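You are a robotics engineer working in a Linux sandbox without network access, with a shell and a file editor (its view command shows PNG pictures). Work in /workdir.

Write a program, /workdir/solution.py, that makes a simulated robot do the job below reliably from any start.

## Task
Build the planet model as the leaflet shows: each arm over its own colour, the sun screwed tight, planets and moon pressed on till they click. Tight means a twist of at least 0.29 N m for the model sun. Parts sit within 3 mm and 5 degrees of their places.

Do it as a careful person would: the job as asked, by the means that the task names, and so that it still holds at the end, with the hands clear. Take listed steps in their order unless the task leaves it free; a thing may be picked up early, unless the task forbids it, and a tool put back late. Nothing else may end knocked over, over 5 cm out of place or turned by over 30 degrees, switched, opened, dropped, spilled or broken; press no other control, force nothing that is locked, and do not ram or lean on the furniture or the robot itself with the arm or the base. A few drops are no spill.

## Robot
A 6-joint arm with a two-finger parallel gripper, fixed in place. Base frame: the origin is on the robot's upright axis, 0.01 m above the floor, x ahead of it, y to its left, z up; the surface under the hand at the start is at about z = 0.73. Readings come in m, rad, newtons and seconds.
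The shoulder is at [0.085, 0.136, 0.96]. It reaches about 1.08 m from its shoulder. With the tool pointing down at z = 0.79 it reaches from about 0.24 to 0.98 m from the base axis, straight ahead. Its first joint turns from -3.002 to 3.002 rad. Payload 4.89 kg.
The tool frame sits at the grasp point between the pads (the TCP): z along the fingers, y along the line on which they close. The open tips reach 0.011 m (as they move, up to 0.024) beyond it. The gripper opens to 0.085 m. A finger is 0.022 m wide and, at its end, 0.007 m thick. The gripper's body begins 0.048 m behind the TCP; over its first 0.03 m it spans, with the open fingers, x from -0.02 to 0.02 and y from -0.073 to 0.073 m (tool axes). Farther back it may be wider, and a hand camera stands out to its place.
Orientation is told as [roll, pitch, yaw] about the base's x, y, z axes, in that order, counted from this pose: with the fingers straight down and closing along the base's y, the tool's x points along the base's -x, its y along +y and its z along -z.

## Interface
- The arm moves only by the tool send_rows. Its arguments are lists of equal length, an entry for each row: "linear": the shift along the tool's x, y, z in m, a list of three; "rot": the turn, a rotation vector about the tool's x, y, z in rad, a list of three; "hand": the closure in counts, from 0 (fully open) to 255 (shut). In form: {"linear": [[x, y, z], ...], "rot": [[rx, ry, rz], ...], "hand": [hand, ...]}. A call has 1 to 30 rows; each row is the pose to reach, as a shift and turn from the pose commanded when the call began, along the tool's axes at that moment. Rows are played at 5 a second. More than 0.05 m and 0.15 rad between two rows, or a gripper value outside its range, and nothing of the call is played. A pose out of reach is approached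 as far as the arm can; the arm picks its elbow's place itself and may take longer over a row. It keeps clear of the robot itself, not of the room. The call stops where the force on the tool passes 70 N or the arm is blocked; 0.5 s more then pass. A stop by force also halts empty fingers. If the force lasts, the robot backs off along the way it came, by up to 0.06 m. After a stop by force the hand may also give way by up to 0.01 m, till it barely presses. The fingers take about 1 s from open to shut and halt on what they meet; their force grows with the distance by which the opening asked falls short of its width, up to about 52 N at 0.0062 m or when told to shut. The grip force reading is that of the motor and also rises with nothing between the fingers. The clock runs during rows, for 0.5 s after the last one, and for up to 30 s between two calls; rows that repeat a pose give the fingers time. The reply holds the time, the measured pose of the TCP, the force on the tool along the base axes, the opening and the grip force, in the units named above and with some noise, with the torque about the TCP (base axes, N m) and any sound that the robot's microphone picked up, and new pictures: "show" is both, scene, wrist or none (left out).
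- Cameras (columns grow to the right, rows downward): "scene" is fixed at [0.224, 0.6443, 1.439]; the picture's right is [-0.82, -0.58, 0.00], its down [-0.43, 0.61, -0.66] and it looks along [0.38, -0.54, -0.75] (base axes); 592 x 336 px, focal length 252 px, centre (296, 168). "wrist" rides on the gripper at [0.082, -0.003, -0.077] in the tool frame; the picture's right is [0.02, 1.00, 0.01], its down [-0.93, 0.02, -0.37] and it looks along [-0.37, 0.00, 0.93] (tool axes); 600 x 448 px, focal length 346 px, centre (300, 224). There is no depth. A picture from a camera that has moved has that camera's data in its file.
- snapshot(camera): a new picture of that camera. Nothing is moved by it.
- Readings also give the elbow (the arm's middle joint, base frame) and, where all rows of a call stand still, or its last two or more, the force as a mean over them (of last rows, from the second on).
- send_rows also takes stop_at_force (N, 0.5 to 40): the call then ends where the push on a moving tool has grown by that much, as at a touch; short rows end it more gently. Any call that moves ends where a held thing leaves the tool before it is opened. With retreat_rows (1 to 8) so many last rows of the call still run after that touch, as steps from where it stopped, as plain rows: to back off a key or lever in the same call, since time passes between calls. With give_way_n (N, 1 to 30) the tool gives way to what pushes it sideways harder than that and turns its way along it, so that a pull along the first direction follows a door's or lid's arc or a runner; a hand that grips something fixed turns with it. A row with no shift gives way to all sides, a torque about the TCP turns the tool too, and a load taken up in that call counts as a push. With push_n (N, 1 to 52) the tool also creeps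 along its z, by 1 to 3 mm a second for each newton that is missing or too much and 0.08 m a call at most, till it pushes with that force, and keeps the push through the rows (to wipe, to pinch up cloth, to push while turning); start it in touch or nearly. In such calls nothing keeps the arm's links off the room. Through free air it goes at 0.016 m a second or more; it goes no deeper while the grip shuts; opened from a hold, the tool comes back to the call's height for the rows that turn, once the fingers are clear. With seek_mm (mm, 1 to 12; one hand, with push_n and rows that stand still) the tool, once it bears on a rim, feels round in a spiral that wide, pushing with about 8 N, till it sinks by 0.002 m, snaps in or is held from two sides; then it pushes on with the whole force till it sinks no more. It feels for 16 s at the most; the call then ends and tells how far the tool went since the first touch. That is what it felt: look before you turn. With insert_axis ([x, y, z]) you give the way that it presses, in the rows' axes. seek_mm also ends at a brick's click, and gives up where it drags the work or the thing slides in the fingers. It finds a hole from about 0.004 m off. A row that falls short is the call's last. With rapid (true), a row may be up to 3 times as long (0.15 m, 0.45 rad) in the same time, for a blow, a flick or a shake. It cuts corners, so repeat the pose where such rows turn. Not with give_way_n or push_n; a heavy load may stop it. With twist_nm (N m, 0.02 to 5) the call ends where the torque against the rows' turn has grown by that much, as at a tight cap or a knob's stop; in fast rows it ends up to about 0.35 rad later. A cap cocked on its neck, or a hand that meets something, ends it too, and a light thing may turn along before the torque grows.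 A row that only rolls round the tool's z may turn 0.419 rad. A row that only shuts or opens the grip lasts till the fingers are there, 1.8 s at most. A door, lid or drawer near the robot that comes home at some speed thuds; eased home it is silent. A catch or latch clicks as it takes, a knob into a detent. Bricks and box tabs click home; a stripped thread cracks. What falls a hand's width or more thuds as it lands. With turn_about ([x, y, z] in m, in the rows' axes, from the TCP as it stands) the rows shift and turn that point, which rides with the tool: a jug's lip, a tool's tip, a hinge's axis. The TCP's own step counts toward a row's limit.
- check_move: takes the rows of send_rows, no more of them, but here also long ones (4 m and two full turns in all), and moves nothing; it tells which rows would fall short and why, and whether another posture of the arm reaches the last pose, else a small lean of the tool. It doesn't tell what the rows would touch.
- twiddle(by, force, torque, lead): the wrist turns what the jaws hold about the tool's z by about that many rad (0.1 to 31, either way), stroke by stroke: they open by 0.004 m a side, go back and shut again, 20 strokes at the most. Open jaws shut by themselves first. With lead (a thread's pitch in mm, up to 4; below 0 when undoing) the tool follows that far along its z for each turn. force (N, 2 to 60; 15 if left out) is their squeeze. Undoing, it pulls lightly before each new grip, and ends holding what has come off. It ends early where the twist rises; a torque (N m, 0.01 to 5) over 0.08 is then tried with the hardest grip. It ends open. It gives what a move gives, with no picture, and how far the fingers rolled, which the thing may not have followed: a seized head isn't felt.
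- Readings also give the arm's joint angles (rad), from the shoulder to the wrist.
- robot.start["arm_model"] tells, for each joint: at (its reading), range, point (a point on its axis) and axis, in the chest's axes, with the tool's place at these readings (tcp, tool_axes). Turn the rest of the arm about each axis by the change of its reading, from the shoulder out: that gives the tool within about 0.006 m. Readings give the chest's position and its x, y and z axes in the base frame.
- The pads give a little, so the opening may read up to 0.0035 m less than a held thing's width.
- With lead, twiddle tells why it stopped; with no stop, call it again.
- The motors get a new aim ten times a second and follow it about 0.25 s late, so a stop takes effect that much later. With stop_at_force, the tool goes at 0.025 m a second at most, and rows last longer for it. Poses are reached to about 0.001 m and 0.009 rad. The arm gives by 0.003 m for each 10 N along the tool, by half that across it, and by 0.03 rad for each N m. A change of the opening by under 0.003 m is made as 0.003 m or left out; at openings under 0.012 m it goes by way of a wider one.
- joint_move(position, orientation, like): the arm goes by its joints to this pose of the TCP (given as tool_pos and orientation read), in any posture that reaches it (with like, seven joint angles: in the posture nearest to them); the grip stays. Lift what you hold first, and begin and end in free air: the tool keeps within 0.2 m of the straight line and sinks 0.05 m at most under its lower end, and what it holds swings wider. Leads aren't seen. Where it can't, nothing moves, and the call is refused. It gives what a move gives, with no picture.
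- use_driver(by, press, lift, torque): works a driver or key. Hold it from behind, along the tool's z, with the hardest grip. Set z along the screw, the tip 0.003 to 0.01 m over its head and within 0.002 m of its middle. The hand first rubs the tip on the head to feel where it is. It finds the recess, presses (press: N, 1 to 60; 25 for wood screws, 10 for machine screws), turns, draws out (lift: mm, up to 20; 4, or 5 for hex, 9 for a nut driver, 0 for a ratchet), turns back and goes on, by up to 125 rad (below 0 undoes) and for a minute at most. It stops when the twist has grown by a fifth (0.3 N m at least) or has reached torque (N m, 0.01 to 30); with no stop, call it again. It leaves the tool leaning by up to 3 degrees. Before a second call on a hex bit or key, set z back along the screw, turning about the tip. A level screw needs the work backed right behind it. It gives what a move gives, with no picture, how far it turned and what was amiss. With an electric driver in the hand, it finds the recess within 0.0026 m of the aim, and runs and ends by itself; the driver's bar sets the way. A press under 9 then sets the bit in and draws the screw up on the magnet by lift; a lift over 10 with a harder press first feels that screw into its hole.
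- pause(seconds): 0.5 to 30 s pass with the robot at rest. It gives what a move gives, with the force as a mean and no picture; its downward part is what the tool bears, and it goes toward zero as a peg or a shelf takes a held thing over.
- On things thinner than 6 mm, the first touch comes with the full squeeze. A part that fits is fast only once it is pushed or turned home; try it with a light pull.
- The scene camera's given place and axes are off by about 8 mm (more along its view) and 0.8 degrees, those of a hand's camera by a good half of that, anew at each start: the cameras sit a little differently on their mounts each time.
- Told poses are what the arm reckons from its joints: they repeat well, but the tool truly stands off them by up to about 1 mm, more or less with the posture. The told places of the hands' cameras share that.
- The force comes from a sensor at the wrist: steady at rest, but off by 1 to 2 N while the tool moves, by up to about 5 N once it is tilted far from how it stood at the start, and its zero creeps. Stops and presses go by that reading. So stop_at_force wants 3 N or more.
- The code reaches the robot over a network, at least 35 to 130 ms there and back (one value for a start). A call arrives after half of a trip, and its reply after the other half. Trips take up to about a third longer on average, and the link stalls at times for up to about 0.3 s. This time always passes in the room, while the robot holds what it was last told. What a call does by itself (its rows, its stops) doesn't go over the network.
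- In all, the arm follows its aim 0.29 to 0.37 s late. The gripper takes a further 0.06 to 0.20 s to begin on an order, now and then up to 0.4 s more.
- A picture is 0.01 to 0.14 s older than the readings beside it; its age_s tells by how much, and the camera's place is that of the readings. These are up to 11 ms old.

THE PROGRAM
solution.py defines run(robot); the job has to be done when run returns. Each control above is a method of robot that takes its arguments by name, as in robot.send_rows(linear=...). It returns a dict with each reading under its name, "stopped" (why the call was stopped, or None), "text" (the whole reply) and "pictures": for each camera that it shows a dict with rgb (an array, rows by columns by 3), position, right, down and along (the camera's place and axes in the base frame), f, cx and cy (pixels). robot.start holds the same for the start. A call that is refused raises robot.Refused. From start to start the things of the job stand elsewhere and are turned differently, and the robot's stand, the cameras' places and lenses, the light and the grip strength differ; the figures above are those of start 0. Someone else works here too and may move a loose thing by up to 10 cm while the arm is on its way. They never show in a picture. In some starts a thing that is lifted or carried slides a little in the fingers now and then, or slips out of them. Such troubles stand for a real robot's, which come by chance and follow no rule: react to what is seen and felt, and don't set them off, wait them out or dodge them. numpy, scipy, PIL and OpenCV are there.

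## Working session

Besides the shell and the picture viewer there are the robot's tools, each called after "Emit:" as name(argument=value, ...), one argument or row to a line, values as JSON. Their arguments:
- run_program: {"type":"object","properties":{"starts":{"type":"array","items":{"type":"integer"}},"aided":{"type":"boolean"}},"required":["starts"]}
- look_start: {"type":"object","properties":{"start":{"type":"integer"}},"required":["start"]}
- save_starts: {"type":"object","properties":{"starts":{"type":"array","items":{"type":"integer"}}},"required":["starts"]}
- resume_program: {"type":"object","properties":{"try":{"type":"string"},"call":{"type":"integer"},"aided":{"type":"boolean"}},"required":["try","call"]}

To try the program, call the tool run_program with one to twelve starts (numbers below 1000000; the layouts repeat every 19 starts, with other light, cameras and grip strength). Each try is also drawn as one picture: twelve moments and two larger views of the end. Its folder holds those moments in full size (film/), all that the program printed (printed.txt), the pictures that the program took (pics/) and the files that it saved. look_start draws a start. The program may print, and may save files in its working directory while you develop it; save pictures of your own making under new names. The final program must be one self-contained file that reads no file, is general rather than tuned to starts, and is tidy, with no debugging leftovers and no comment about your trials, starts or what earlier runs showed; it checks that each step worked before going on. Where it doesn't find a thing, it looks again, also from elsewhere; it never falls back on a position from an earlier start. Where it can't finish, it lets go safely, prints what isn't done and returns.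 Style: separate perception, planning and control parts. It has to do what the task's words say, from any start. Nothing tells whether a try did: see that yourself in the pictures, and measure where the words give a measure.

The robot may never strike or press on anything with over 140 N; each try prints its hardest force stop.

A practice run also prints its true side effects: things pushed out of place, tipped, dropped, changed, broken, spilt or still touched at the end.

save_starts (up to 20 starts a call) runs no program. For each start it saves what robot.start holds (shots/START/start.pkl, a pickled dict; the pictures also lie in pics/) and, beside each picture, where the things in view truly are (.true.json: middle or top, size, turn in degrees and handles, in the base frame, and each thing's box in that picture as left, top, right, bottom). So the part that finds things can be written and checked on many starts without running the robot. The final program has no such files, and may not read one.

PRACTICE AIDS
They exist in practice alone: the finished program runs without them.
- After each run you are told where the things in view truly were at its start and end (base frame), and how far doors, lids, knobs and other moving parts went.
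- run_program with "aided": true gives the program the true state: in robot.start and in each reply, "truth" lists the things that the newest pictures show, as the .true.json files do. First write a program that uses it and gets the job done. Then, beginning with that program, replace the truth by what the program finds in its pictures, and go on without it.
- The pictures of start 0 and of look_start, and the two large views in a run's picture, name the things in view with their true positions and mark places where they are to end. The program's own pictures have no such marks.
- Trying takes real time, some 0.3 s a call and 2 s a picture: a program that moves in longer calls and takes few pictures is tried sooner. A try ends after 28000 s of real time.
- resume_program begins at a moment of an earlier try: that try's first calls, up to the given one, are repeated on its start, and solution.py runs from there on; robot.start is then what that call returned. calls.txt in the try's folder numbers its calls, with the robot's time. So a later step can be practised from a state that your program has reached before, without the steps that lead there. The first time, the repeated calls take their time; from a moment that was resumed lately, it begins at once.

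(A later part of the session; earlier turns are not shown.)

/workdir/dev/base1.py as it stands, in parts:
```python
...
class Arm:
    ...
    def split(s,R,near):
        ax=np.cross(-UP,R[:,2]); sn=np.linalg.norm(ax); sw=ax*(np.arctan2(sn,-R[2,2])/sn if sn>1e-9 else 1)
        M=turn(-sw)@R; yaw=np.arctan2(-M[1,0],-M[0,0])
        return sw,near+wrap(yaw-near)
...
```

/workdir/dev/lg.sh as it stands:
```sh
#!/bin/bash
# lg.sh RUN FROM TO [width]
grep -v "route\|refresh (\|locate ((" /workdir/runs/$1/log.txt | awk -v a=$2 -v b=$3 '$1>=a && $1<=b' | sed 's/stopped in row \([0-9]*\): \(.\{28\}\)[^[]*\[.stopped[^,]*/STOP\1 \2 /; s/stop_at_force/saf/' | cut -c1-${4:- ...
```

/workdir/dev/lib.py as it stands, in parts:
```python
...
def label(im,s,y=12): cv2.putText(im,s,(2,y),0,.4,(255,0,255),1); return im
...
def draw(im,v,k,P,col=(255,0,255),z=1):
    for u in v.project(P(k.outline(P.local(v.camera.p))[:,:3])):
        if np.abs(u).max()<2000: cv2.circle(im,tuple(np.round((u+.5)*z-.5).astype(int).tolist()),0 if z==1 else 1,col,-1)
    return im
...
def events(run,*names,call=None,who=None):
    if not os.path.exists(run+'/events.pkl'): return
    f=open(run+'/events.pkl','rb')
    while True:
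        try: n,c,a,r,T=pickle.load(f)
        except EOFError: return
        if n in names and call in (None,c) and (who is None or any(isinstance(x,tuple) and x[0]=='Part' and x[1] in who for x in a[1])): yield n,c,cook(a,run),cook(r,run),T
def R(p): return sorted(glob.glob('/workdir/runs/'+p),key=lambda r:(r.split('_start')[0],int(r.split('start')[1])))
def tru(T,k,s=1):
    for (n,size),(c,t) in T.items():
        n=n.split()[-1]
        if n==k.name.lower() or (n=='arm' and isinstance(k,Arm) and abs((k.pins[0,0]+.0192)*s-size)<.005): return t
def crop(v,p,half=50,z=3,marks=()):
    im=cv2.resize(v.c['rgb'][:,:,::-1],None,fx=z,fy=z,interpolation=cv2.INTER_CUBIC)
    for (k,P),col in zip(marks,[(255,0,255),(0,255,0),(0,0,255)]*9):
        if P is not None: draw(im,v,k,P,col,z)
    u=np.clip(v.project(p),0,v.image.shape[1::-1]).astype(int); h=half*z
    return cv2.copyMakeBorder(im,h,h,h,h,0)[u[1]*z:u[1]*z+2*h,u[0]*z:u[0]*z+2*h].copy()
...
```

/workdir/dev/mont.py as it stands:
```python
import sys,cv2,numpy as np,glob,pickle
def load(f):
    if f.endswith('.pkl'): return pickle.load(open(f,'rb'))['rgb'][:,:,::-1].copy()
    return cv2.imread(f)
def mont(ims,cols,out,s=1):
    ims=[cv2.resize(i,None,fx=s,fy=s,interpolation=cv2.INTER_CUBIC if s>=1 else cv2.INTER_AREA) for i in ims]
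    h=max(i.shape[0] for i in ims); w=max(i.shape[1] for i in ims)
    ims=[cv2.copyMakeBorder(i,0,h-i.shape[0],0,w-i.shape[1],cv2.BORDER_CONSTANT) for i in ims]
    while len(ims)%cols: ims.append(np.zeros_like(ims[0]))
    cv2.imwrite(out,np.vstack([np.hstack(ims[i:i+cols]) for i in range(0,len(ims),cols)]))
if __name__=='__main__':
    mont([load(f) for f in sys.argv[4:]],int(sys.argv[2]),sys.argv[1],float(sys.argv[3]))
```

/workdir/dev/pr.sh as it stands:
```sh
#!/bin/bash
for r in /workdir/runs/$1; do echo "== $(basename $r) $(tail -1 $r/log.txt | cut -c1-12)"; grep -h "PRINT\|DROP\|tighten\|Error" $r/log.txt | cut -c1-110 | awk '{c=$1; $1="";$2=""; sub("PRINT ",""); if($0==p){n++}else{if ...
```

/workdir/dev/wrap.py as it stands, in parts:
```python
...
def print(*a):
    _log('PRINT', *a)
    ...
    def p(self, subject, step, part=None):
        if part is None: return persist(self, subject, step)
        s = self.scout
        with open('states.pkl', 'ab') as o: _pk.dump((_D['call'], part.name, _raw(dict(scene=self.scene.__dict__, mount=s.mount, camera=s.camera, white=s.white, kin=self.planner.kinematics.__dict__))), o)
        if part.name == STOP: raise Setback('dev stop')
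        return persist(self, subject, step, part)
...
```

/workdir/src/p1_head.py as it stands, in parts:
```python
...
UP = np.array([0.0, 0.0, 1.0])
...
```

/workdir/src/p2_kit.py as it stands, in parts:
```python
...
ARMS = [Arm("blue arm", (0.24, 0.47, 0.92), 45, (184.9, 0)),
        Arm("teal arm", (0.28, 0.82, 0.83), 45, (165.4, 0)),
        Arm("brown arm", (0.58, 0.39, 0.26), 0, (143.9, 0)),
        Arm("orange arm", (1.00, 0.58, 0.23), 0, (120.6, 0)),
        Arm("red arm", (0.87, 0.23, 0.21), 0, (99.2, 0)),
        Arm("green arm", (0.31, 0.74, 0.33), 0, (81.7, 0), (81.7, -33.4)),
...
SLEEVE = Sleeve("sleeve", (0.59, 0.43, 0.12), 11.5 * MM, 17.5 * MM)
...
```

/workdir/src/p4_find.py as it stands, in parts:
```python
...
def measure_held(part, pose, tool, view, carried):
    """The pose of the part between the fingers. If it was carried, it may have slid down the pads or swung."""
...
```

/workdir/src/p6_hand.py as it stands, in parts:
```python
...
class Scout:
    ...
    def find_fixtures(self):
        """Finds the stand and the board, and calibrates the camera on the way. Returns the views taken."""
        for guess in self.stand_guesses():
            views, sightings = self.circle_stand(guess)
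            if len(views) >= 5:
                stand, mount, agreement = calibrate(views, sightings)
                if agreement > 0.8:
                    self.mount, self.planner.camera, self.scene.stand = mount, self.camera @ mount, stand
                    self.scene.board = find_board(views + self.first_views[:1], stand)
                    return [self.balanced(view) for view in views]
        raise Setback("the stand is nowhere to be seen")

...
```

```bash
cd /workdir && sed -i 's/if len(views) >= 5:/if len(views) >= 4:/' src/p6_hand.py; grep -n "install.*sun\|tighten" runs/027*/log.txt | cut -c1-120; a=$(grep "install.*sun" runs/027_start43/log.txt | head -1 | awk '{print $1}'); dev/lg.sh 027_start43 $((a+20)) $((a+70)) 230
```

```text
runs/027_start31/log.txt:584: 307  649.5 > install ( sun)
runs/027_start31/log.txt:676: 375  825.5 tighten () -> 0.42  
runs/027_start32/log.txt:484: 250  505.2 > install ( sun)
runs/027_start32/log.txt:573: 313  664.5 tighten () -> 0.35  
runs/027_start33/log.txt:581: 293  601.2 > install ( sun)
runs/027_start33/log.txt:675: 359  771.9 tighten () -> 0.36  
runs/027_start34/log.txt:478: 249  497.5 > install ( sun)
runs/027_start34/log.txt:592: 333  731.3 tighten () -> 0.45  
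runs/027_start35/log.txt:662: 349  703.6 > install ( sun)
runs/027_start35/log.txt:765: 422  913.4 tighten () -> 0.45  
runs/027_start37/log.txt:497: 257  508.2 > install ( sun)
runs/027_start37/log.txt:591: 327  696.0 tighten () -> 0.44  
runs/027_start40/log.txt:558: 288  551.5 > install ( sun)
runs/027_start40/log.txt:654: 360  739.0 tighten () -> 0.36  
runs/027_start41/log.txt:696: 382  829.4 > install ( sun)
runs/027_start41/log.txt:792: 454 1027.3 tighten () -> 0.36  
runs/027_start42/log.txt:536: 279  573.8 > install ( sun)
runs/027_start42/log.txt:617: 336  745.9 tighten () -> 0.43  
runs/027_start43/log.txt:578: 285  594.3 > install ( sun)
runs/027_start43/log.txt:646: 329  683.9 tighten () -> 0.04  
 305  647.4     . 7 255  [0.7054, 0.0521, 0.8322] [0.0, 0.001, 1.452] F [-0.3, -1.0, 0.0] T 0.0 w 0.0445  
 306  648.5     . 2 255  [0.7055, 0.052, 0.9168] [0.002, 0.001, 1.452] F [-0.1, -0.5, -0.5] T 0.0 w 0.0445  
 307  650.9     . 4 255  [0.7209, 0.1897, 0.9678] [0.005, -0.004, 1.475] F [-0.4, -1.2, -0.2] T 0.0 w 0.0445  
 308  652.1     . 2 255 {'show': 'wrist'} [0.7209, 0.1897, 0.9678] [0.005, -0.004, 1.475] F [-0.3, -0.9, 0.1] T 0.0 w 0.0445  
 308  652.1 measure_held (sun <720.6 190.3 955.3 y4.6 t0.2> <720.9 189.7 967.8 y-95.5 t179.6> v308 True) -> <720.9 190.3 955.7 y4.6 t0.2>  TRUE@308 [0.721, 0.19, 0.956] y-171.0 t0 z[0.933, 0.978]
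 308  652.1 track_stand (<720.2 190.4 756.9 y4.5 t0.0> v308) -> <720.7 190.3 756.9 y4.5 t0.0>  TRUE@308 [0.721, 0.19, 0.831] y-85.0 t0 z[0.756, 0.905]
 309  654.5     . 4 255  [0.7206, 0.1899, 0.9675] [0.002, -0.002, 2.976] F [-0.6, -0.8, 0.3] T 0.0 w 0.0445  
 310  655.8     . 3 255  [0.722, 0.1907, 0.942] [0.002, -0.002, 2.976] F [-0.5, -0.4, 0.7] T 0.01 w 0.0445  
 311  658.9     . 19 255 {'saf': 4} [0.7209, 0.1908, 0.9319] [0.003, 0.0, 2.976] F [-3.5, 0.8, 1.2] T -0.01 w 0.0445 STOP12 the force on the tool change , as far along as the tool got"]
 311  658.9 lower ( <720.7 190.3 913.6 y90.6 t0.1> 0.01611 4 0.001) -> 0.00614  end<720.3 190.9 919.8 y90.6 t0.1>
 312  662.4     . 29 255 {'twist_nm': 0.08} [0.7204, 0.1904, 0.9316] [0.002, 0.002, 1.244] F [-0.8, -0.2, 0.8] T -0.04 w 0.0445 STOP10 the torque grew by the amoun 
 313  663.8     . 2 81  [0.7204, 0.1904, 0.9316] [0.002, 0.001, 1.246] F [0.0, -0.6, 0.7] T 0.02 w 0.0576  
 314  664.7     . 1 81  [0.7204, 0.1904, 0.9316] [0.002, 0.002, 1.084] F [-0.1, -0.4, 1.0] T 0.02 w 0.0576  
 315  666.4     . 2 255  [0.7202, 0.1903, 0.9319] [0.002, 0.002, 1.085] F [-0.1, -0.5, 1.4] T 0.04 w 0.0456  
 316  667.5     . 2 255 {'push_n': 6} [0.7202, 0.1903, 0.9319] [0.002, 0.0, 1.037] F [-1.1, -1.0, 7.7] T 0.06 w 0.0456  
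 317  668.7     . 2 255 {'push_n': 6} [0.7202, 0.1903, 0.9319] [0.002, 0.0, 0.988] F [-0.9, -0.7, 4.6] T 0.06 w 0.0456  
 318  669.8     . 2 255 {'push_n': 6} [0.7202, 0.1903, 0.9319] [0.001, 0.0, 0.939] F [-0.9, -1.1, 5.4] T 0.06 w 0.0456  
 319  670.9     . 2 255 {'push_n': 6} [0.7201, 0.1903, 0.9319] [0.003, -0.002, 0.889] F [-0.8, -0.9, 5.2] T 0.06 w 0.0456  
 320  672.0     . 2 255 {'push_n': 6} [0.7201, 0.1903, 0.9319] [0.003, -0.002, 0.841] F [-1.5, -0.6, 6.9] T 0.04 w 0.0456  
 321  674.0     . 2 81  [0.7201, 0.1903, 0.9319] [0.004, -0.002, 0.839] F [-0.6, -0.5, 0.5] T 0.0 w 0.0584  
 322  674.9     . 1 81  [0.7201, 0.1904, 0.9299] [0.003, -0.002, 1.079] F [-0.4, 0.1, 0.9] T 0.02 w 0.0584  
 323  676.9     . 2 255  [0.7202, 0.1904, 0.9301] [0.003, -0.002, 1.082] F [-0.5, 0.1, 3.7] T 0.01 w 0.0452  
 324  678.0     . 2 255 {'push_n': 12} [0.7202, 0.1904, 0.93] [0.003, -0.002, 1.031] F [-2.3, -1.1, 11.6] T 0.0 w 0.0452  
 325  679.2     . 2 255 {'push_n': 12} [0.7202, 0.1904, 0.93] [0.004, -0.001, 0.983] F [-2.1, -0.7, 11.5] T 0.05 w 0.0452  
 326  680.3     . 2 255 {'push_n': 12} [0.7202, 0.1905, 0.93] [0.003, 0.0, 0.934] F [-2.8, -1.0, 12.1] T 0.06 w 0.0452  
 327  681.6     . 2 255 {'push_n': 12} [0.7202, 0.1905, 0.93] [0.002, 0.0, 0.885] F [-2.2, -0.4, 11.6] T 0.06 w 0.0452  
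 328  682.7     . 2 255 {'push_n': 12} [0.7201, 0.1905, 0.93] [0.002, -0.002, 0.833] F [-3.0, -0.8, 13.5] T 0.06 w 0.0452  
 329  683.9     . 2 255 {'push_n': 12} [0.7201, 0.1905, 0.93] [0.004, -0.002, 0.784] F [-2.6, -0.9, 11.9] T 0.06 w 0.0452  
 329  683.9 tighten () -> 0.04  
 330  685.8     . 2 81  [0.7201, 0.1905, 0.93] [0.004, -0.002, 0.784] F [-1.0, -0.8, 1.0] T 0.01 w 0.0584  
 331  687.3     . 4 81  [0.7204, 0.1902, 0.9671] [0.004, -0.002, 0.784] F [-0.5, -0.3, -0.4] T -0.01 w 0.0584  
 331  687.3 PRINT The sun isn't tight: the twist reached 0.04 N m.
 332  689.1     . 2 81  [0.7001, 0.1824, 1.0467] [0.028, -0.103, 0.794] F [-1.3, -0.5, 0.1] T -0.03 w 0.0584  
 333  690.2     . 2 81 {'show': 'wrist'} [0.7004, 0.1823, 1.0464] [0.03, -0.101, 0.794] F [-1.2, -0.2, 0.3] T -0.03 w 0.0584  
 333  690.2 track_stand (<720.7 190.3 756.9 y4.5 t0.0> v333) -> <720.5 190.3 756.9 y4.4 t0.0>  TRUE@333 [0.721, 0.191, 0.831] y-86.0 t0 z[0.756, 0.905]
 333  690.2 shows_mounted (sun <720.5 190.3 913.6 y-175.6 t0.0> 0 v333) -> True  TRUE@333 [0.721, 0.191, 0.919] y145.0 t0 z[0.897, 0.942]
 333  690.2 grasp ( Earth T24 0 [516]) -> (<0.0 0.0 17.5 y140.0 t180.0> 0.02126 0.03326 [0. 0. 1.])  
 333  690.2 > install ( Jupiter)
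 334  693.2     . 10 81  [0.6129, 0.293, 0.8761] [0.241, -0.682, 0.049] F [-2.8, -1.1, 0.9] T -0.07 w 0.0584  
 335  694.1     . 1 81  [0.6117, 0.2923, 0.8409] [0.236, -0.689, 0.065] F [-2.7, -0.9, 1.1] T -0.07 w 0.0584  
 336  695.3     . 2 81 {'show': 'wrist'} [0.6116, 0.2923, 0.8409] [0.236, -0.689, 0.063] F [-2.7, -1.2, 1.0] T -0.05 w 0.0584  
 337  700.1     . 20 81  [0.6378, 0.3195, 0.8405] [0.009, -0.705, -1.436] F [0.6, -2.5, -1.0] T -0.03 w 0.0584  
 338  701.2     . 2 81 {'show': 'wrist'} [0.6381, 0.3193, 0.8397] [0.007, -0.705, -1.435] F [1.0, -2.3, -0.4] T -0.08 w 0.0584  
 339  702.3     . 1 81  [0.6382, 0.3193, 0.8763] [0.009, -0.703, -1.435] F [1.5, -2.8, -0.8] T -0.13 w 0.0584  
 340  708.8     . 29 81  [0.6518, 0.3251, 0.8761] [0.436, 0.085, 1.812] F [1.1, -1.3, 0.6] T -0.06 w 0.0584  
 341  709.8     . 1 81  [0.6507, 0.3255, 0.8554] [0.445, 0.08, 1.801] F [1.4, -0.9, 0.9] T -0.03 w 0.0584  
 342  710.9     . 2 81 {'show': 'wrist'} [0.6506, 0.3255, 0.8556] [0.443, 0.08, 1.802] F [1.2, -0.8, 0.9] T -0.03 w 0.0584  
 342  710.9 identify ( Jupiter (v336 v338 v342)) -> True  0.55
 342  710.9 orient_ball (Jupiter <632.6 297.7 776.3 y89.8 t0.2> (v336 v338 v342) <712.6 156.8 756.9 y-96.1 t0.0> True) -> (<632.6 297.7 776.3 y0.0 t0.0> None)  TRUE@342 [0.632, 0.298, 0.775] y-138.0 t0 z[0.756, 0.794]
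 342  710.9 inspect ( Jupiter) -> <632.6 297.7 776.3 y0.0 t0.0>  TRUE@342 [0.632, 0.298, 0.775] y-138.0 t0 z[0.756, 0.794]
 342  710.9 grasp ( Jupiter T24 1.775) -> (<0.0 0.0 16.2 y-90.0 t180.0> 0.03596 0.04796 [0. 0. 1.])  
 342  710.9 > pick ( Jupiter (<0.0 0.0 16.2 y-90.0 t180.0> 0.03596 0.04796 [0. 0. 1.]))
 343  713.1     . 2 112  [0.6506, 0.3255, 0.8556] [0.443, 0.08, 1.802] F [1.5, -0.9, 1.3] T -0.04 w 0.0472  
 344  714.1     . 1 112  [0.6499, 0.326, 0.8774] [0.443, 0.08, 1.802] F [1.1, -0.9, 0.1] T -0.06 w 0.0472  
 345  715.8     . 5 112  [0.6324, 0.2972, 0.8761] [0.002, 0.002, 1.564] F [-0.5, -0.9, 0.6] T -0.01 w 0.0472  
 346  716.7     . 1 112  [0.6327, 0.2974, 0.8336] [0.004, 0.004, 1.564] F [-0.4, -1.0, 1.1] T 0.0 w 0.0472  
 347  717.8     . 2 112 {'show': 'wrist'} [0.6327, 0.2974, 0.834] [0.004, 0.004, 1.564] F [-0.4, -0.8, 0.9] T 0.01 w 0.0472  
 347  717.8 confirm (Jupiter <632.6 297.7 776.3 y0.0 t0.0> v347) -> <631.6 297.4 776.3 y0.0 t0.0>  TRUE@347 [0.632, 0.298, 0.775] y-138.0 t0 z[0.756, 0.794]
 348  720.4     . 9 112 {'saf': 5} [0.6316, 0.2971, 0.7919] [0.004, 0.004, 1.564] F [-0.6, -0.4, 1.1] T 0.01 w 0.0472  
 349  722.3     . 2 255  [0.6316, 0.2972, 0.7924] [0.0, 0.0, 1.564] F [-0.4, -0.5, 2.0] T 0.01 w 0.0341  
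 350  723.4     . 2 255 {'show': 'wrist'} [0.6316, 0.2972, 0.7924] [0.002, 0.0, 1.564] F [-0.6, -0.8, 1.8] T 0.02 w 0.0341  
 350  723.4 measure_held (Jupiter <631.6 297.4 776.3 y0.0 t0.1> <631.6 297.2 792.4 y-90.4 t179.9> v350 False) -> <631.7 297.5 776.3 y0.0 t0.1>  TRUE@350 [0.632, 0.297, 0.775] y-138.0 t0 z[0.756, 0.794]
 351  724.9     . 4 255  [0.6319, 0.2973, 0.8338] [0.0, 0.0, 1.564] F [-0.9, -0.7, -0.1] T -0.02 w 0.0341  
 352  726.3     . 3 255  [0.632, 0.2971, 0.9567] [0.002, 0.0, 1.564] F [-0.4, -0.8, -0.1] T -0.01 w 0.0341  
 353  728.4     . 6 255  [0.8396, 0.198, 0.9562] [0.002, -0.002, 1.637] F [-0.7, -0.7, -0.1] T 0.0 w 0.0341  
 354  729.3     . 1 255  [0.8403, 0.199, 0.9162] [0.002, -0.002, 1.637] F [-0.6, -0.4, 0.4] T 0.0 w 0.0341  
 355  730.4     . 2 255 {'show': 'wrist'} [0.84, 0.1989, 0.9157] [0.004, -0.002, 1.637] F [-0.7, -0.8, 0.6] T 0.0 w 0.0341  
 355  730.4 measure_held (Jupiter <840.1 199.2 899.6 y4.2 t0.3> <840.0 198.9 915.7 y-86.2 t179.7> v355 True) -> <840.0 199.2 899.6 y4.2 t0.3>  TRUE@355 [0.84, 0.199, 0.898] y-133.0 t0 z[0.879, 0.917]
 355  730.4 track_stand (<720.5 190.3 756.9 y4.4 t0.0> v355) -> <720.4 190.7 756.9 y4.3 t0.0>  TRUE@355 [0.721, 0.191, 0.831] y-86.0 t0 z[0.756, 0.905]
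 355  730.4 measure_pin (orange arm 0 <720.4 190.7 816.8 y4.3 t0.0> v355) -> [0.8401 0.1999 0.8381]  TRUE@355 [0.776, 0.195, 0.83] y4.0 t0 z[0.816, 0.844]
```

```bash
cd /workdir && cat > dev/sunlog.py <<'E'
import sys,re,glob
for run in sorted(glob.glob('/workdir/runs/'+sys.argv[1])):
    on=False; out=[]; seat=None; y=[]
    for l in open(run+'/log.txt'):
        if 'install ( sun' in l: on=True
        if 'install ( Jup' in l: on=False
        if not on: continue
        if ' lower (' in l and 'end<' in l: out=['short %.1f'%(1000*float(l.split('-> ')[1].split()[0]))]; z0=None; y=y[-1:]
        if 'track_stand' in l: y.append(re.findall(r'-> <[^y]*y(\S+)',l))
        if 'shows_mounted' in l: out.append('|| seat '+re.findall(r'sun <\S+ \S+ (\S+)',l)[0]+' '+l.split('TRUE')[-1].strip()[4:28])
        m=re.match(r'\s*(\d+)\s+\S+\s+\. (\d+) (\d+) (\{.*?\})? ?\[(.*?)\] \[(.*?)\] F \[(.*?)\] T (\S+)',l)
        if m and out and m[4]:
            z=float(m[5].split(',')[2])*1000
            if 'twist_nm' in m[4]:
                z0=z0 or z; out.append('s%.1f/%s%s'%(z-z0,m[8],'!' if 'stopped' in l else ''))
            if 'push_n' in m[4]: out.append(m[8][1:] if '6' in m[4] else '*'+m[8][1:])
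    print(run[14:],*out,y)
E
python dev/sunlog.py '02[57]*'
```

```text
025_start11 []
025_start12 []
025_start13 []
025_start16 []
025_start17 short -1.0 [['7.7'], ['7.6']]
025_start20 []
025_start24 []
025_start25 []
027_start31 short 5.5 s0.0/0.03 s-0.1/0.04 s-1.0/0.04 s-2.3/0.03 s-3.4/0.04 s-3.5/-0.09! .14 .16 .2 .24 .27 .3 .17 .1 .07 .16 *.08 *.17 *.42 || seat 909.1  [0.554, -0.201, 0.769]  [['5.8'], ['0.4']]
027_start32 short 5.2 s0.0/0.06 s-0.4/0.04 s-1.2/0.05 s-2.0/0.04 s-3.1/0.03 s-3.4/-0.09! .2 .23 .26 .29 .35 .36 .38 .37 .34 .36 .35 || seat 900.3  676.6 shows_mounted (su [['40.1'], [], [], ['28.8'], ['28.8']]
027_start33 short 5.3 s0.0/0.04 s-0.4/0.0 s-1.5/0.02 s-2.0/0.0 s-2.7/0.03 s-4.2/-0.12! .16 .17 .22 .22 .3 .36 .34 .09 .17 .28 || seat 908.0  778.5 shows_mounted (su [['15.9'], ['11.3']]
027_start34 short 6.9 s0.0/0.01 s-0.8/0.01 s-1.6/0.01 s-2.6/0.01 s-3.9/-0.03 s-4.2/0.01 s-5.3/0.03 s-5.5/-0.13! .09 .13 .15 .21 .17 .16 .25 0.07 .2 .07 0.16 *.44 || seat 897.8  738.2 shows_mounted (su [['0.5'], ['-5.6']]
027_start35 short 7.9 s0.0/0.03 s-0.6/0.01 s-1.0/0.01 s-2.9/0.01 s-3.5/0.03 s-4.1/0.01 s-5.1/0.01 s-5.6/-0.1! .13 .16 .18 .25 .28 .33 .36 .45 || seat 908.1  [0.543, -0.282, 0.772]  [['-1.5'], ['-4.6']]
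027_start36 []
027_start37 short 7.1 s0.0/0.05 s-0.5/0.04 s-1.3/0.05 s-2.0/0.05 s-2.7/0.05 s-3.8/0.04 s-4.5/0.04 s-4.8/-0.08! .14 .18 .21 .26 .28 .33 .38 .37 .45 || seat 915.9  [0.701, 0.302, 0.917] y [['15.2'], ['15.2']]
027_start39 []
027_start40 short 7.1 s0.0/0.02 s-0.9/0.0 s-1.3/-0.01 s-2.2/0.02 s-3.2/-0.01 s-3.8/0.03 s-4.7/0.0 s-5.2/-0.1! .13 .16 .19 .23 .24 .32 .34 .36 .33 .34 .22 .27 || seat 896.6  751.1 shows_mounted (su [['6.7'], [], [], ['-2.6'], ['-2.7']]
027_start41 short 0.1 [['-0.8']]
027_start42 short 5.3 s0.0/0.04 s-0.4/0.03 s-1.3/0.02 s-2.2/0.03 s-2.8/0.03 s-3.4/-0.17! .18 .24 .28 .31 .25 .41 || seat 907.3  752.4 shows_mounted (su [['31.9'], ['30.6']]
027_start43 short 6.1 s0.0/-0.04! .06 .06 .06 .06 .04 *.0 *.05 *.06 *.06 *.06 *.06 || seat 913.6  [0.721, 0.191, 0.919] y [['4.5'], ['4.4']]
```

```bash
cd /workdir && dev/pr.sh '027*'; a=$(grep "install ( green" runs/027_start39/log.txt | head -1 | awk '{print $1}'); dev/lg.sh 027_start39 $((a+8)) $((a+45)) 250
```

```text
== 027_start31  597 1249.9 
375 tighten () -> 0.42; 597 The model is built.
== 027_start32  553 1109.7 
313 tighten () -> 0.35; 553 The model is built.
== 027_start33  726 1454.6 
359 tighten () -> 0.36; 615 Earth: it doesn't click; 726 The model is built.
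== 027_start34  642 1333.6 
333 tighten () -> 0.45; 642 The model is built.
== 027_start35  660 1363.1 
64 blue arm: the fingers didn't close on it; 128 brown arm: it slipped out of the fingers; 422 tighten () -> 0.45; 660 The model is built.
== 027_start36  175  425.1 
29 survey: the stand is nowhere to be seen x6; 175 Not fitted: blue arm, teal arm, brown arm, orange arm, red arm, green arm, yellow arm, grey
== 027_start37  615 1244.8 
327 tighten () -> 0.44; 615 The model is built.
== 027_start39  707 1416.1 
187 green arm: it doesn't show in its place; 313 green arm: the arm stopped on its way x3; 575 green arm: it is nowhere to be seen; 706 green arm: the arm stopped on its way; 707 Stopped: the arm stopped on its way; 707 Not fitted: green arm, yellow arm, grey arm, sleeve, sun, Jupiter, Saturn, Uranus, Neptune,
== 027_start40  591 1175.1 
262 sleeve: the fingers didn't close on it; 360 tighten () -> 0.36; 591 The model is built.
== 027_start41  723 1556.0 
163 brown arm: it slipped out of the fingers; 454 tighten () -> 0.36; 723 The model is built.
== 027_start42  802 1660.3 
336 tighten () -> 0.43; 417 Uranus: it slipped out of the fingers; 576 Neptune: it slipped out of the fingers; 802 The model is built.
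== 027_start43 
152 orange arm: it has been moved; 329 tighten () -> 0.04; 331 The sun isn't tight: the twist reached 0.04 N m.; 363 Jupiter: it doesn't click x6; 598 Saturn: it doesn't click x6; 820 Uranus: it doesn't click x6; 1070 Neptune: it doesn't click x6; 1333 moon: it doesn't click x6; 1606 Venus: it doesn't click x2; if > LIMIT: raise SystemError('too long'); SystemError: long
 170  383.4     . 9 137 {'saf': 5} [0.4448, -0.4107, 0.7642] [-0.007, 0.002, -1.991] F [0.0, -0.2, 0.4] T -0.01 w 0.0392  
 171  385.2     . 2 255  [0.4448, -0.4107, 0.7644] [-0.005, 0.002, -1.992] F [0.4, 0.1, 0.8] T -0.01 w 0.0276  
 172  386.3     . 2 255 {'show': 'wrist'} [0.4448, -0.4107, 0.7644] [-0.005, 0.002, -1.992] F [0.2, 0.3, 0.8] T 0.0 w 0.0276  
 172  386.3 measure_held (green arm <444.6 -411.0 740.2 y-134.2 t0.2> <444.8 -410.7 764.4 y65.9 t179.7> v172 False) -> <444.6 -411.3 740.2 y-134.4 t0.2>  TRUE@172 [0.413, -0.428, 0.754] y-135.0 t0 z[0.74, 0.767]
 173  387.8     . 4 255  [0.4453, -0.4111, 0.8065] [-0.005, 0.002, -1.992] F [0.3, 0.0, -0.2] T 0.01 w 0.0276  
 174  389.3     . 2 255  [0.505, -0.3733, 0.8065] [-0.005, 0.002, -1.992] F [0.1, -0.4, 0.0] T 0.02 w 0.0276  
 175  390.6     . 3 255  [0.505, -0.3738, 0.9006] [-0.007, 0.002, -1.991] F [0.1, 0.0, 0.1] T -0.01 w 0.0276  
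 176  395.5     . 21 255  [0.6391, -0.2897, 0.9292] [-0.005, -0.007, 0.92] F [0.0, 0.0, -0.2] T 0.0 w 0.0276  
 177  396.7     . 2 255 {'show': 'wrist'} [0.639, -0.2898, 0.9294] [-0.005, -0.007, 0.918] F [0.0, 0.0, -0.1] T 0.0 w 0.0276  
 177  396.7 measure_held (green arm <639.4 -289.1 905.2 y32.4 t0.4> <639.0 -289.8 929.4 y-127.4 t179.5> v177 True) -> <639.4 -289.0 905.1 y31.7 t2.2>  TRUE@177 [0.674, -0.278, 0.918] y37.0 t1 z[0.904, 0.933]
 177  396.7 track_stand (<639.1 -288.7 740.3 y32.5 t0.0> v177) -> <639.1 -288.5 740.3 y32.6 t0.0>  TRUE@177 [0.639, -0.289, 0.811] y33.0 t0 z[0.74, 0.883]
 178  397.9     . 2 255  [0.6385, -0.2903, 0.9115] [-0.004, -0.048, 0.934] F [0.6, 0.3, 0.5] T 0.0 w 0.0276  
 179  401.4     . 14 255 {'saf': 20, 'give_way_n': 2} [0.6377, -0.2897, 0.8467] [-0.01, -0.049, 0.931] F [1.7, 0.2, 10.1] T -0.13 w 0.0268  
 179  401.4 lower ( <639.1 -288.5 820.0 y32.6 t0.0> 0.06706 20 0.005) -> 0.00248  end<638.8 -288.2 822.5 y32.5 t0.4>
 180  403.1     . 2 137  [0.6376, -0.2896, 0.8467] [-0.01, -0.049, 0.929] F [0.7, 0.5, 0.6] T 0.02 w 0.0396  
 181  405.5     . 8 137  [0.6371, -0.2888, 0.9275] [-0.005, -0.049, 0.928] F [0.3, 0.2, -0.1] T -0.02 w 0.0396  
 182  406.6     . 2 137  [0.669, -0.2792, 0.9586] [-0.024, -0.131, 0.915] F [0.9, -0.1, 0.1] T 0.0 w 0.0396  
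 183  407.8     . 2 137 {'show': 'wrist'} [0.6689, -0.2793, 0.959] [-0.028, -0.133, 0.915] F [0.5, 0.0, 0.1] T -0.01 w 0.0396  
 183  407.8 track_stand (<639.1 -288.5 740.3 y32.6 t0.0> v183) -> <639.0 -288.7 740.3 y32.9 t0.0>  TRUE@183 [0.639, -0.289, 0.811] y33.0 t0 z[0.74, 0.883]
 183  407.8 shows_mounted (green arm <639.0 -288.7 820.0 y32.9 t0.0> 0 v183) -> False  TRUE@183 [0.675, -0.278, 0.867] y29.0 t20 z[0.836, 0.898]
 184  410.3     . 8 137  [0.7687, -0.2295, 0.9288] [0.494, 0.534, 1.232] F [-1.1, -0.1, -1.4] T 0.03 w 0.0396  
 185  411.4     . 2 137 {'show': 'wrist'} [0.7686, -0.2299, 0.9288] [0.494, 0.534, 1.231] F [-1.3, -0.5, -1.3] T 0.0 w 0.0396  
 185  411.4 track_stand (<639.0 -288.7 740.3 y32.9 t0.0> v185) -> <638.9 -289.3 740.3 y32.9 t0.0>  TRUE@185 [0.639, -0.289, 0.811] y33.0 t0 z[0.74, 0.883]
 185  411.4 shows_mounted (green arm <638.9 -289.3 820.0 y32.9 t0.0> 0 v185) -> False  TRUE@185 [0.675, -0.278, 0.867] y29.0 t20 z[0.836, 0.898]
 186  413.8     . 8 137  [0.6856, -0.1697, 0.9289] [-0.562, 0.529, 0.637] F [-0.4, -1.9, 0.0] T 0.03 w 0.0396  
 187  414.9     . 2 137 {'show': 'wrist'} [0.6858, -0.1699, 0.9287] [-0.558, 0.53, 0.637] F [-0.2, -2.0, 0.0] T 0.02 w 0.0396  
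 187  414.9 track_stand (<638.9 -289.3 740.3 y32.9 t0.0> v187) -> <638.7 -288.9 740.3 y32.8 t0.0>  TRUE@187 [0.639, -0.289, 0.811] y33.0 t0 z[0.74, 0.883]
 187  414.9 shows_mounted (green arm <638.7 -288.9 820.0 y32.8 t0.0> 0 v187) -> False  TRUE@187 [0.675, -0.278, 0.867] y29.0 t20 z[0.836, 0.898]
 187  414.9 PRINT green arm: it doesn't show in its place
 187  414.9 > install ( green arm)
 188  417.2     . 7 137  [0.6677, -0.2785, 0.9576] [-0.024, -0.134, 0.843] F [0.4, 0.6, 0.3] T 0.0 w 0.0396  
 189  418.3     . 2 137 {'show': 'wrist'} [0.6678, -0.2783, 0.9575] [-0.025, -0.132, 0.843] F [0.6, 0.4, 0.1] T 0.01 w 0.0396  
 189  418.3 track_stand (<638.7 -288.9 740.3 y32.8 t0.0> v189) -> <638.9 -288.7 740.3 y32.9 t0.0>  TRUE@189 [0.639, -0.289, 0.811] y33.0 t0 z[0.74, 0.883]
 189  418.3 shows_mounted (green arm <638.9 -288.7 820.0 y32.9 t0.0> 0 v189) -> False  TRUE@189 [0.675, -0.278, 0.867] y29.0 t20 z[0.836, 0.898]
 190  420.7     . 8 137  [0.7714, -0.2353, 0.9291] [0.49, 0.529, 1.161] F [-0.9, -0.5, -2.4] T -0.02 w 0.0396  
 191  421.9     . 2 137 {'show': 'wrist'} [0.7709, -0.2354, 0.929] [0.494, 0.529, 1.161] F [-1.0, -0.3, -1.7] T -0.01 w 0.0396  
 191  421.9 track_stand (<638.9 -288.7 740.3 y32.9 t0.0> v191) -> <639.0 -289.0 740.3 y32.9 t0.0>  TRUE@191 [0.639, -0.289, 0.811] y33.0 t0 z[0.74, 0.883]
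 191  421.9 shows_mounted (green arm <639.0 -289.0 820.0 y32.9 t0.0> 0 v191) -> False  TRUE@191 [0.675, -0.278, 0.867] y29.0 t20 z[0.836, 0.898]
 192  424.2     . 8 137  [0.691, -0.1684, 0.9286] [-0.559, 0.531, 0.574] F [-0.5, -2.0, 0.3] T 0.05 w 0.0396  
 193  425.3     . 2 137 {'show': 'wrist'} [0.6912, -0.1687, 0.9285] [-0.557, 0.533, 0.576] F [-0.3, -1.9, 0.1] T 0.04 w 0.0396  
 193  425.3 track_stand (<639.0 -289.0 740.3 y32.9 t0.0> v193) -> <639.1 -288.9 740.3 y32.9 t0.0>  TRUE@193 [0.639, -0.289, 0.811] y33.0 t0 z[0.74, 0.883]
 193  425.3 shows_mounted (green arm <639.1 -288.9 820.0 y32.9 t0.0> 0 v193) -> False  TRUE@193 [0.675, -0.278, 0.867] y29.0 t20 z[0.836, 0.898]
 194  428.1     . 10 137  [0.5808, -0.3462, 0.9546] [-0.003, -0.731, 0.733] F [2.7, 0.8, -0.3] T 0.11 w 0.0396  
 195  429.3     . 2 137 {'show': 'wrist'} [0.5809, -0.3457, 0.9544] [-0.002, -0.728, 0.733] F [2.8, 0.5, -0.1] T 0.14 w 0.0396  
 196  433.6     . 17 137  [0.5963, -0.2107, 0.9472] [-0.676, -0.543, -0.091] F [0.4, -2.7, 0.9] T 0.1 w 0.0396  
 197  434.7     . 2 137 {'show': 'wrist'} [0.5962, -0.2108, 0.9471] [-0.674, -0.543, -0.094] F [0.5, -3.0, 1.0] T 0.11 w 0.0396  
 198  441.7     . 30 137  [0.6354, -0.3512, 0.9412] [-0.592, 0.128, -3.028] F [2.0, 1.1, -0.9] T 0.14 w 0.0396  
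 199  443.8     . 7 137  [0.6454, -0.3835, 0.9409] [-0.839, -0.405, 2.841] F [2.3, 1.8, -1.6] T 0.24 w 0.0396  
 200  444.9     . 2 137 {'show': 'wrist'} [0.6454, -0.3833, 0.9408] [-0.841, -0.405, 2.843] F [2.6, 1.8, -1.6] T 0.27 w 0.0396  
 200  444.9 locate_on_peg (green arm <639.1 -288.9 820.0 y32.9 t0.0> 0.06306 (v195 v197 v200)) -> None  TRUE@200 [0.675, -0.278, 0.867] y29.0 t20 z[0.836, 0.898]
 201  451.8     . 26 137  [0.8934, 0.0568, 0.9212] [-0.033, 0.126, -0.834] F [0.5, 0.6, -0.1] T -0.02 w 0.0396  
 202  453.0     . 2 137 {'show': 'wrist'} [0.8933, 0.0567, 0.921] [-0.031, 0.126, -0.836] F [0.2, 0.4, 0.0] T -0.01 w 0.0396  
 203  455.5     . 9 137  [0.9702, -0.1231, 0.9061] [0.232, 0.419, -1.468] F [1.8, 0.5, 0.2] T 0.07 w 0.0396  
 204  456.6     . 2 137 {'show': 'wrist'} [0.9702, -0.1229, 0.906] [0.232, 0.417, -1.468] F [1.7, 1.2, 0.0] T 0.05 w 0.0396  
 205  460.8     . 17 137  [1.055, -0.1657, 0.8996] [0.171, 0.531, -3.056] F [1.0, -1.0, 1.3] T 0.08 w 0.0396  
 206  461.9     . 2 137 {'show': 'wrist'} [1.055, -0.1656, 0.9001] [0.173, 0.531, -3.054] F [1.3, -0.8, 1.3] T 0.06 w 0.0396  
 207  464.5     . 9 137  [0.927, -0.355, 0.8996] [0.119, 0.58, -2.302] F [1.8, 0.5, 0.4] T 0.02 w 0.0396  
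```

```bash
cd /workdir && grep -h "give_way_n" runs/02[0-7]*/log.txt | sed 's/.*F \[\(.*\)\] T \(\S*\) w \(\S*\) \(.\{0,20\}\).*/\1 \2 \4/' | tr -d ',' | sort -k3 -g | awk '{a[NR]=$0} END{print NR; for(i=1;i<=10;i++) print a[int(NR*i/11)]; print "top"; for(i=NR-15;i<=NR;i++) print a[i]}'; grep -h "go down the post" runs/*/log.txt | wc -l; cat dev/t_held.py
```

```text
280
0.2 0.0 -0.3 -0.02  
0.5 -0.8 -0.1 -0.02  
0.2 -0.3 0.2 0.01  
-0.4 -0.3 0.4 0.0  
-0.3 0.3 0.6 0.0  
0.7 0.3 0.7 -0.01  
0.1 -0.5 1.1 0.04  
-0.9 0.4 2.5 -0.03  
-0.6 0.5 3.6 0.02  
-1.8 2.5 4.7 0.0  
top
-1.1 0.1 5.5 0.01  
-2.4 0.5 5.5 0.01  
-1.0 0.1 5.6 0.01  
-1.5 0.0 5.7 0.01  
-1.5 1.4 5.8 0.01  
-1.2 -0.5 6.1 0.0  
-1.0 -0.5 6.2 0.0  
-1.2 0.4 6.5 0.0  
-0.3 0.4 6.7 0.04  
-0.3 1.1 6.8 0.02  
-2.0 4.6 7.1 0.0  
-2.3 -0.4 7.2 0.06  
-1.0 0.2 7.3 0.0  
-1.2 0.4 7.5 0.03  
0.3 1.1 7.9 -0.18  
1.7 0.2 10.1 -0.13  
11
from lib import *
ims=[]
for run in R(sys.argv[1]):
    for n,c,a,r,T in events(run,'measure_held',who=[p.name for p in [SUN,*PLANETS]]):
        k,held,tool,v=a; t=tru(T,k,held.scale)
        p,ag=fit(k.outline,tool@held,[v],slack(.002,0,0,0,.05),(5,3,2,1.5))
        print(run[-10:],c,k.name,held.p*1000,r.p*1000,'free size',tool.local(p.p)*1000,'%.3f %.3f r=%.2f'%(p.scale,held.scale,k.radius*p.scale*1000),t and t['size'])
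        ims.append(label(crop(v,(tool@held).p,75,2,[(k,tool@r),(k,tool@held)]),f'{run[-8:]} {c}'))
mont(ims[:18],6,'/workdir/tmp/m.png')
```

```bash
cd /workdir/dev && cat > t_held.py <<'E'
from lib import *
ims=[];N=0;E=[];tt=0
for run in R(sys.argv[1]):
    for n,c,a,r,T in events(run,'measure_held',who=[p.name for p in [*ARMS,SLEEVE]]):
        if len(a)<5 or not a[4]: continue
        k,P,tool,v,_=a; t=tru(T,k,P.scale)
        if not t or [cc for (cc,tt_) in T.values() if tt_ is t][0]!=c: continue
        t0=time.time(); r2=measure_held(*a); N+=1; tt+=time.time()-t0
        m=360 if isinstance(k,Arm) else 90
        d=lambda Q:(np.degrees(Q.yaw)-t['yaw']+m/2)%m-m/2
        E.append([d(P),d(r2),np.degrees(r2.tilt)-t['tilt']])
        if abs(d(P))>1.5 or abs(d(r2))>1.5 or abs(np.degrees(r2.tilt)-t['tilt'])>1.5:
            print(run[14:],c,k.name,'prior %.1f old %.1f new %.1f'%(d(P),d(r),d(r2)),'tilt %.1f %.1f true'%(np.degrees(r.tilt),np.degrees(r2.tilt)),t['tilt'],(r2.p-P.p)*1000)
            ims.append(label(crop(v,P(UP*.01+[.03,0,0]),110,2,[(k,r2)]),f'{run[-8:]} {c}'))
print(N,np.std(E,0),tt/N)
mont(ims[-8:],4,'/workdir/tmp/m.png')
E
python t_held.py '02[0-7]*'
```

```text
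023_start2 215 yellow arm prior -7.8 old -7.3 new -7.3 tilt 1.1 1.1 true 1 [ 0.0008 -0.035   0.353 ]
023_start4 130 blue arm prior 1.7 old 0.5 new 0.5 tilt 0.7 0.7 true 1 [ 0.0229 -0.139  -0.3916]
023_start4 253 red arm prior 1.8 old 0.5 new 0.5 tilt 6.5 6.5 true 8 [ 0.1316 -0.1289  0.0977]
023_start8 199 red arm prior 0.2 old 0.2 new 0.2 tilt 1.7 1.8 true 0 [ 0.0329  0.0198 -0.1838]
023_start8 281 sleeve prior -1.6 old -2.9 new -2.9 tilt 0.5 0.5 true 1 [-0.1481  0.0405 -2.3128]
025_start11 232 orange arm prior 0.3 old 0.8 new 0.8 tilt 3.4 3.4 true 6 [ 0.0665 -0.0926  0.9199]
025_start11 322 green arm prior -1.8 old -0.3 new -0.3 tilt 3.6 3.6 true 4 [-0.2428 -0.234  -0.2926]
025_start17 66 grey arm prior 0.2 old 0.8 new 0.8 tilt 1.8 1.8 true 0 [ 0.0713  0.0144 -0.1189]
025_start17 273 teal arm prior 0.3 old 1.4 new 1.4 tilt 1.5 1.5 true 178 [-0.0212 -0.0447 -1.1463]
025_start24 769 orange arm prior -81.6 old -81.8 new -81.8 tilt 0.2 0.2 true 0 [ 0.0466 -0.1335  0.2963]
025_start24 827 yellow arm prior 0.2 old -0.8 new -0.8 tilt 3.0 3.0 true 0 [-0.033  -0.0284 -0.7399]
026_start22 472 yellow arm prior -0.0 old 0.2 new 0.2 tilt 1.6 1.6 true 0 [ 0.0185 -0.0249  1.3584]
026_start28 124 teal arm prior 0.7 old 3.2 new 3.2 tilt 0.5 0.5 true 1 [-0.2453 -0.1842  0.0164]
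026_start29 244 green arm prior 0.4 old -0.0 new -0.0 tilt 1.6 1.6 true 0 [-0.1055 -0.0733  0.9404]
026_start30 535 grey arm prior 7.1 old 0.3 new 0.3 tilt 2.0 2.0 true 3 [ 0.2784 -0.0104  0.9543]
027_start31 235 green arm prior 0.1 old 0.1 new 0.1 tilt 0.2 0.2 true 2 [-0.0017 -0.0034 -0.1676]
027_start35 86 blue arm prior -1.6 old 0.2 new 0.2 tilt 0.2 0.2 true 1 [0.0216 0.0694 0.7352]
027_start37 73 blue arm prior 2.2 old -0.7 new -0.7 tilt 0.6 0.6 true 1 [-0.0032  0.0296  0.4064]
027_start37 121 brown arm prior -0.8 old -1.9 new -1.9 tilt 2.1 2.1 true 2 [ 0.0089 -0.0369 -0.2007]
027_start37 165 red arm prior 1.9 old -0.0 new -0.0 tilt 3.9 3.9 true 3 [-0.1194 -0.1509 -0.4569]
027_start39 112 brown arm prior -1.6 old -0.6 new -0.6 tilt 7.0 7.0 true 7 [-0.0152  0.0044 -0.7053]
027_start39 177 green arm prior -4.6 old -5.3 new -5.3 tilt 2.2 2.2 true 1 [-0.0368  0.0218 -0.0724]
027_start40 223 yellow arm prior -0.2 old -0.1 new -0.1 tilt 2.7 2.7 true 1 [-0.0672 -0.103  -0.8683]
027_start41 267 orange arm prior -0.4 old -0.4 new -0.4 tilt 2.2 2.2 true 0 [ 0.0857 -0.0756 -0.8701]
027_start41 355 grey arm prior 2.9 old 0.9 new 0.9 tilt 1.6 1.6 true 0 [-0.0227 -0.0284 -0.9854]
027_start42 207 yellow arm prior -0.2 old -0.6 new -0.6 tilt 19.4 19.4 true 23 [ 0.1074 -0.1079 -3.1661]
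265 [ 5.0817  5.0674 10.8437] 0.03408518377340065
```

```bash
cd /workdir/dev && cat > t_held2.py <<'E'
from lib import *
ims=[]
for s in sys.argv[1].split():
    run,c=s.split(':')
    for n,c,a,r,T in events(R(run)[0],'measure_held',call=int(c)):
        k,P,tool,v,_=a; r2=measure_held(*a)
        im=cv2.resize(v.c['rgb'][:,:,::-1],None,fx=1,fy=1)
        draw(im,v,k,r2); im=im[150:,80:520].copy()
        ims.append(label(im,s))
mont(ims,3,'/workdir/tmp/m.png',1.2)
E
python t_held2.py "023_start2:215 027_start39:177 026_start28:124 025_start24:827 027_start41:267 027_start42:207"
```

```text
(no output)
```

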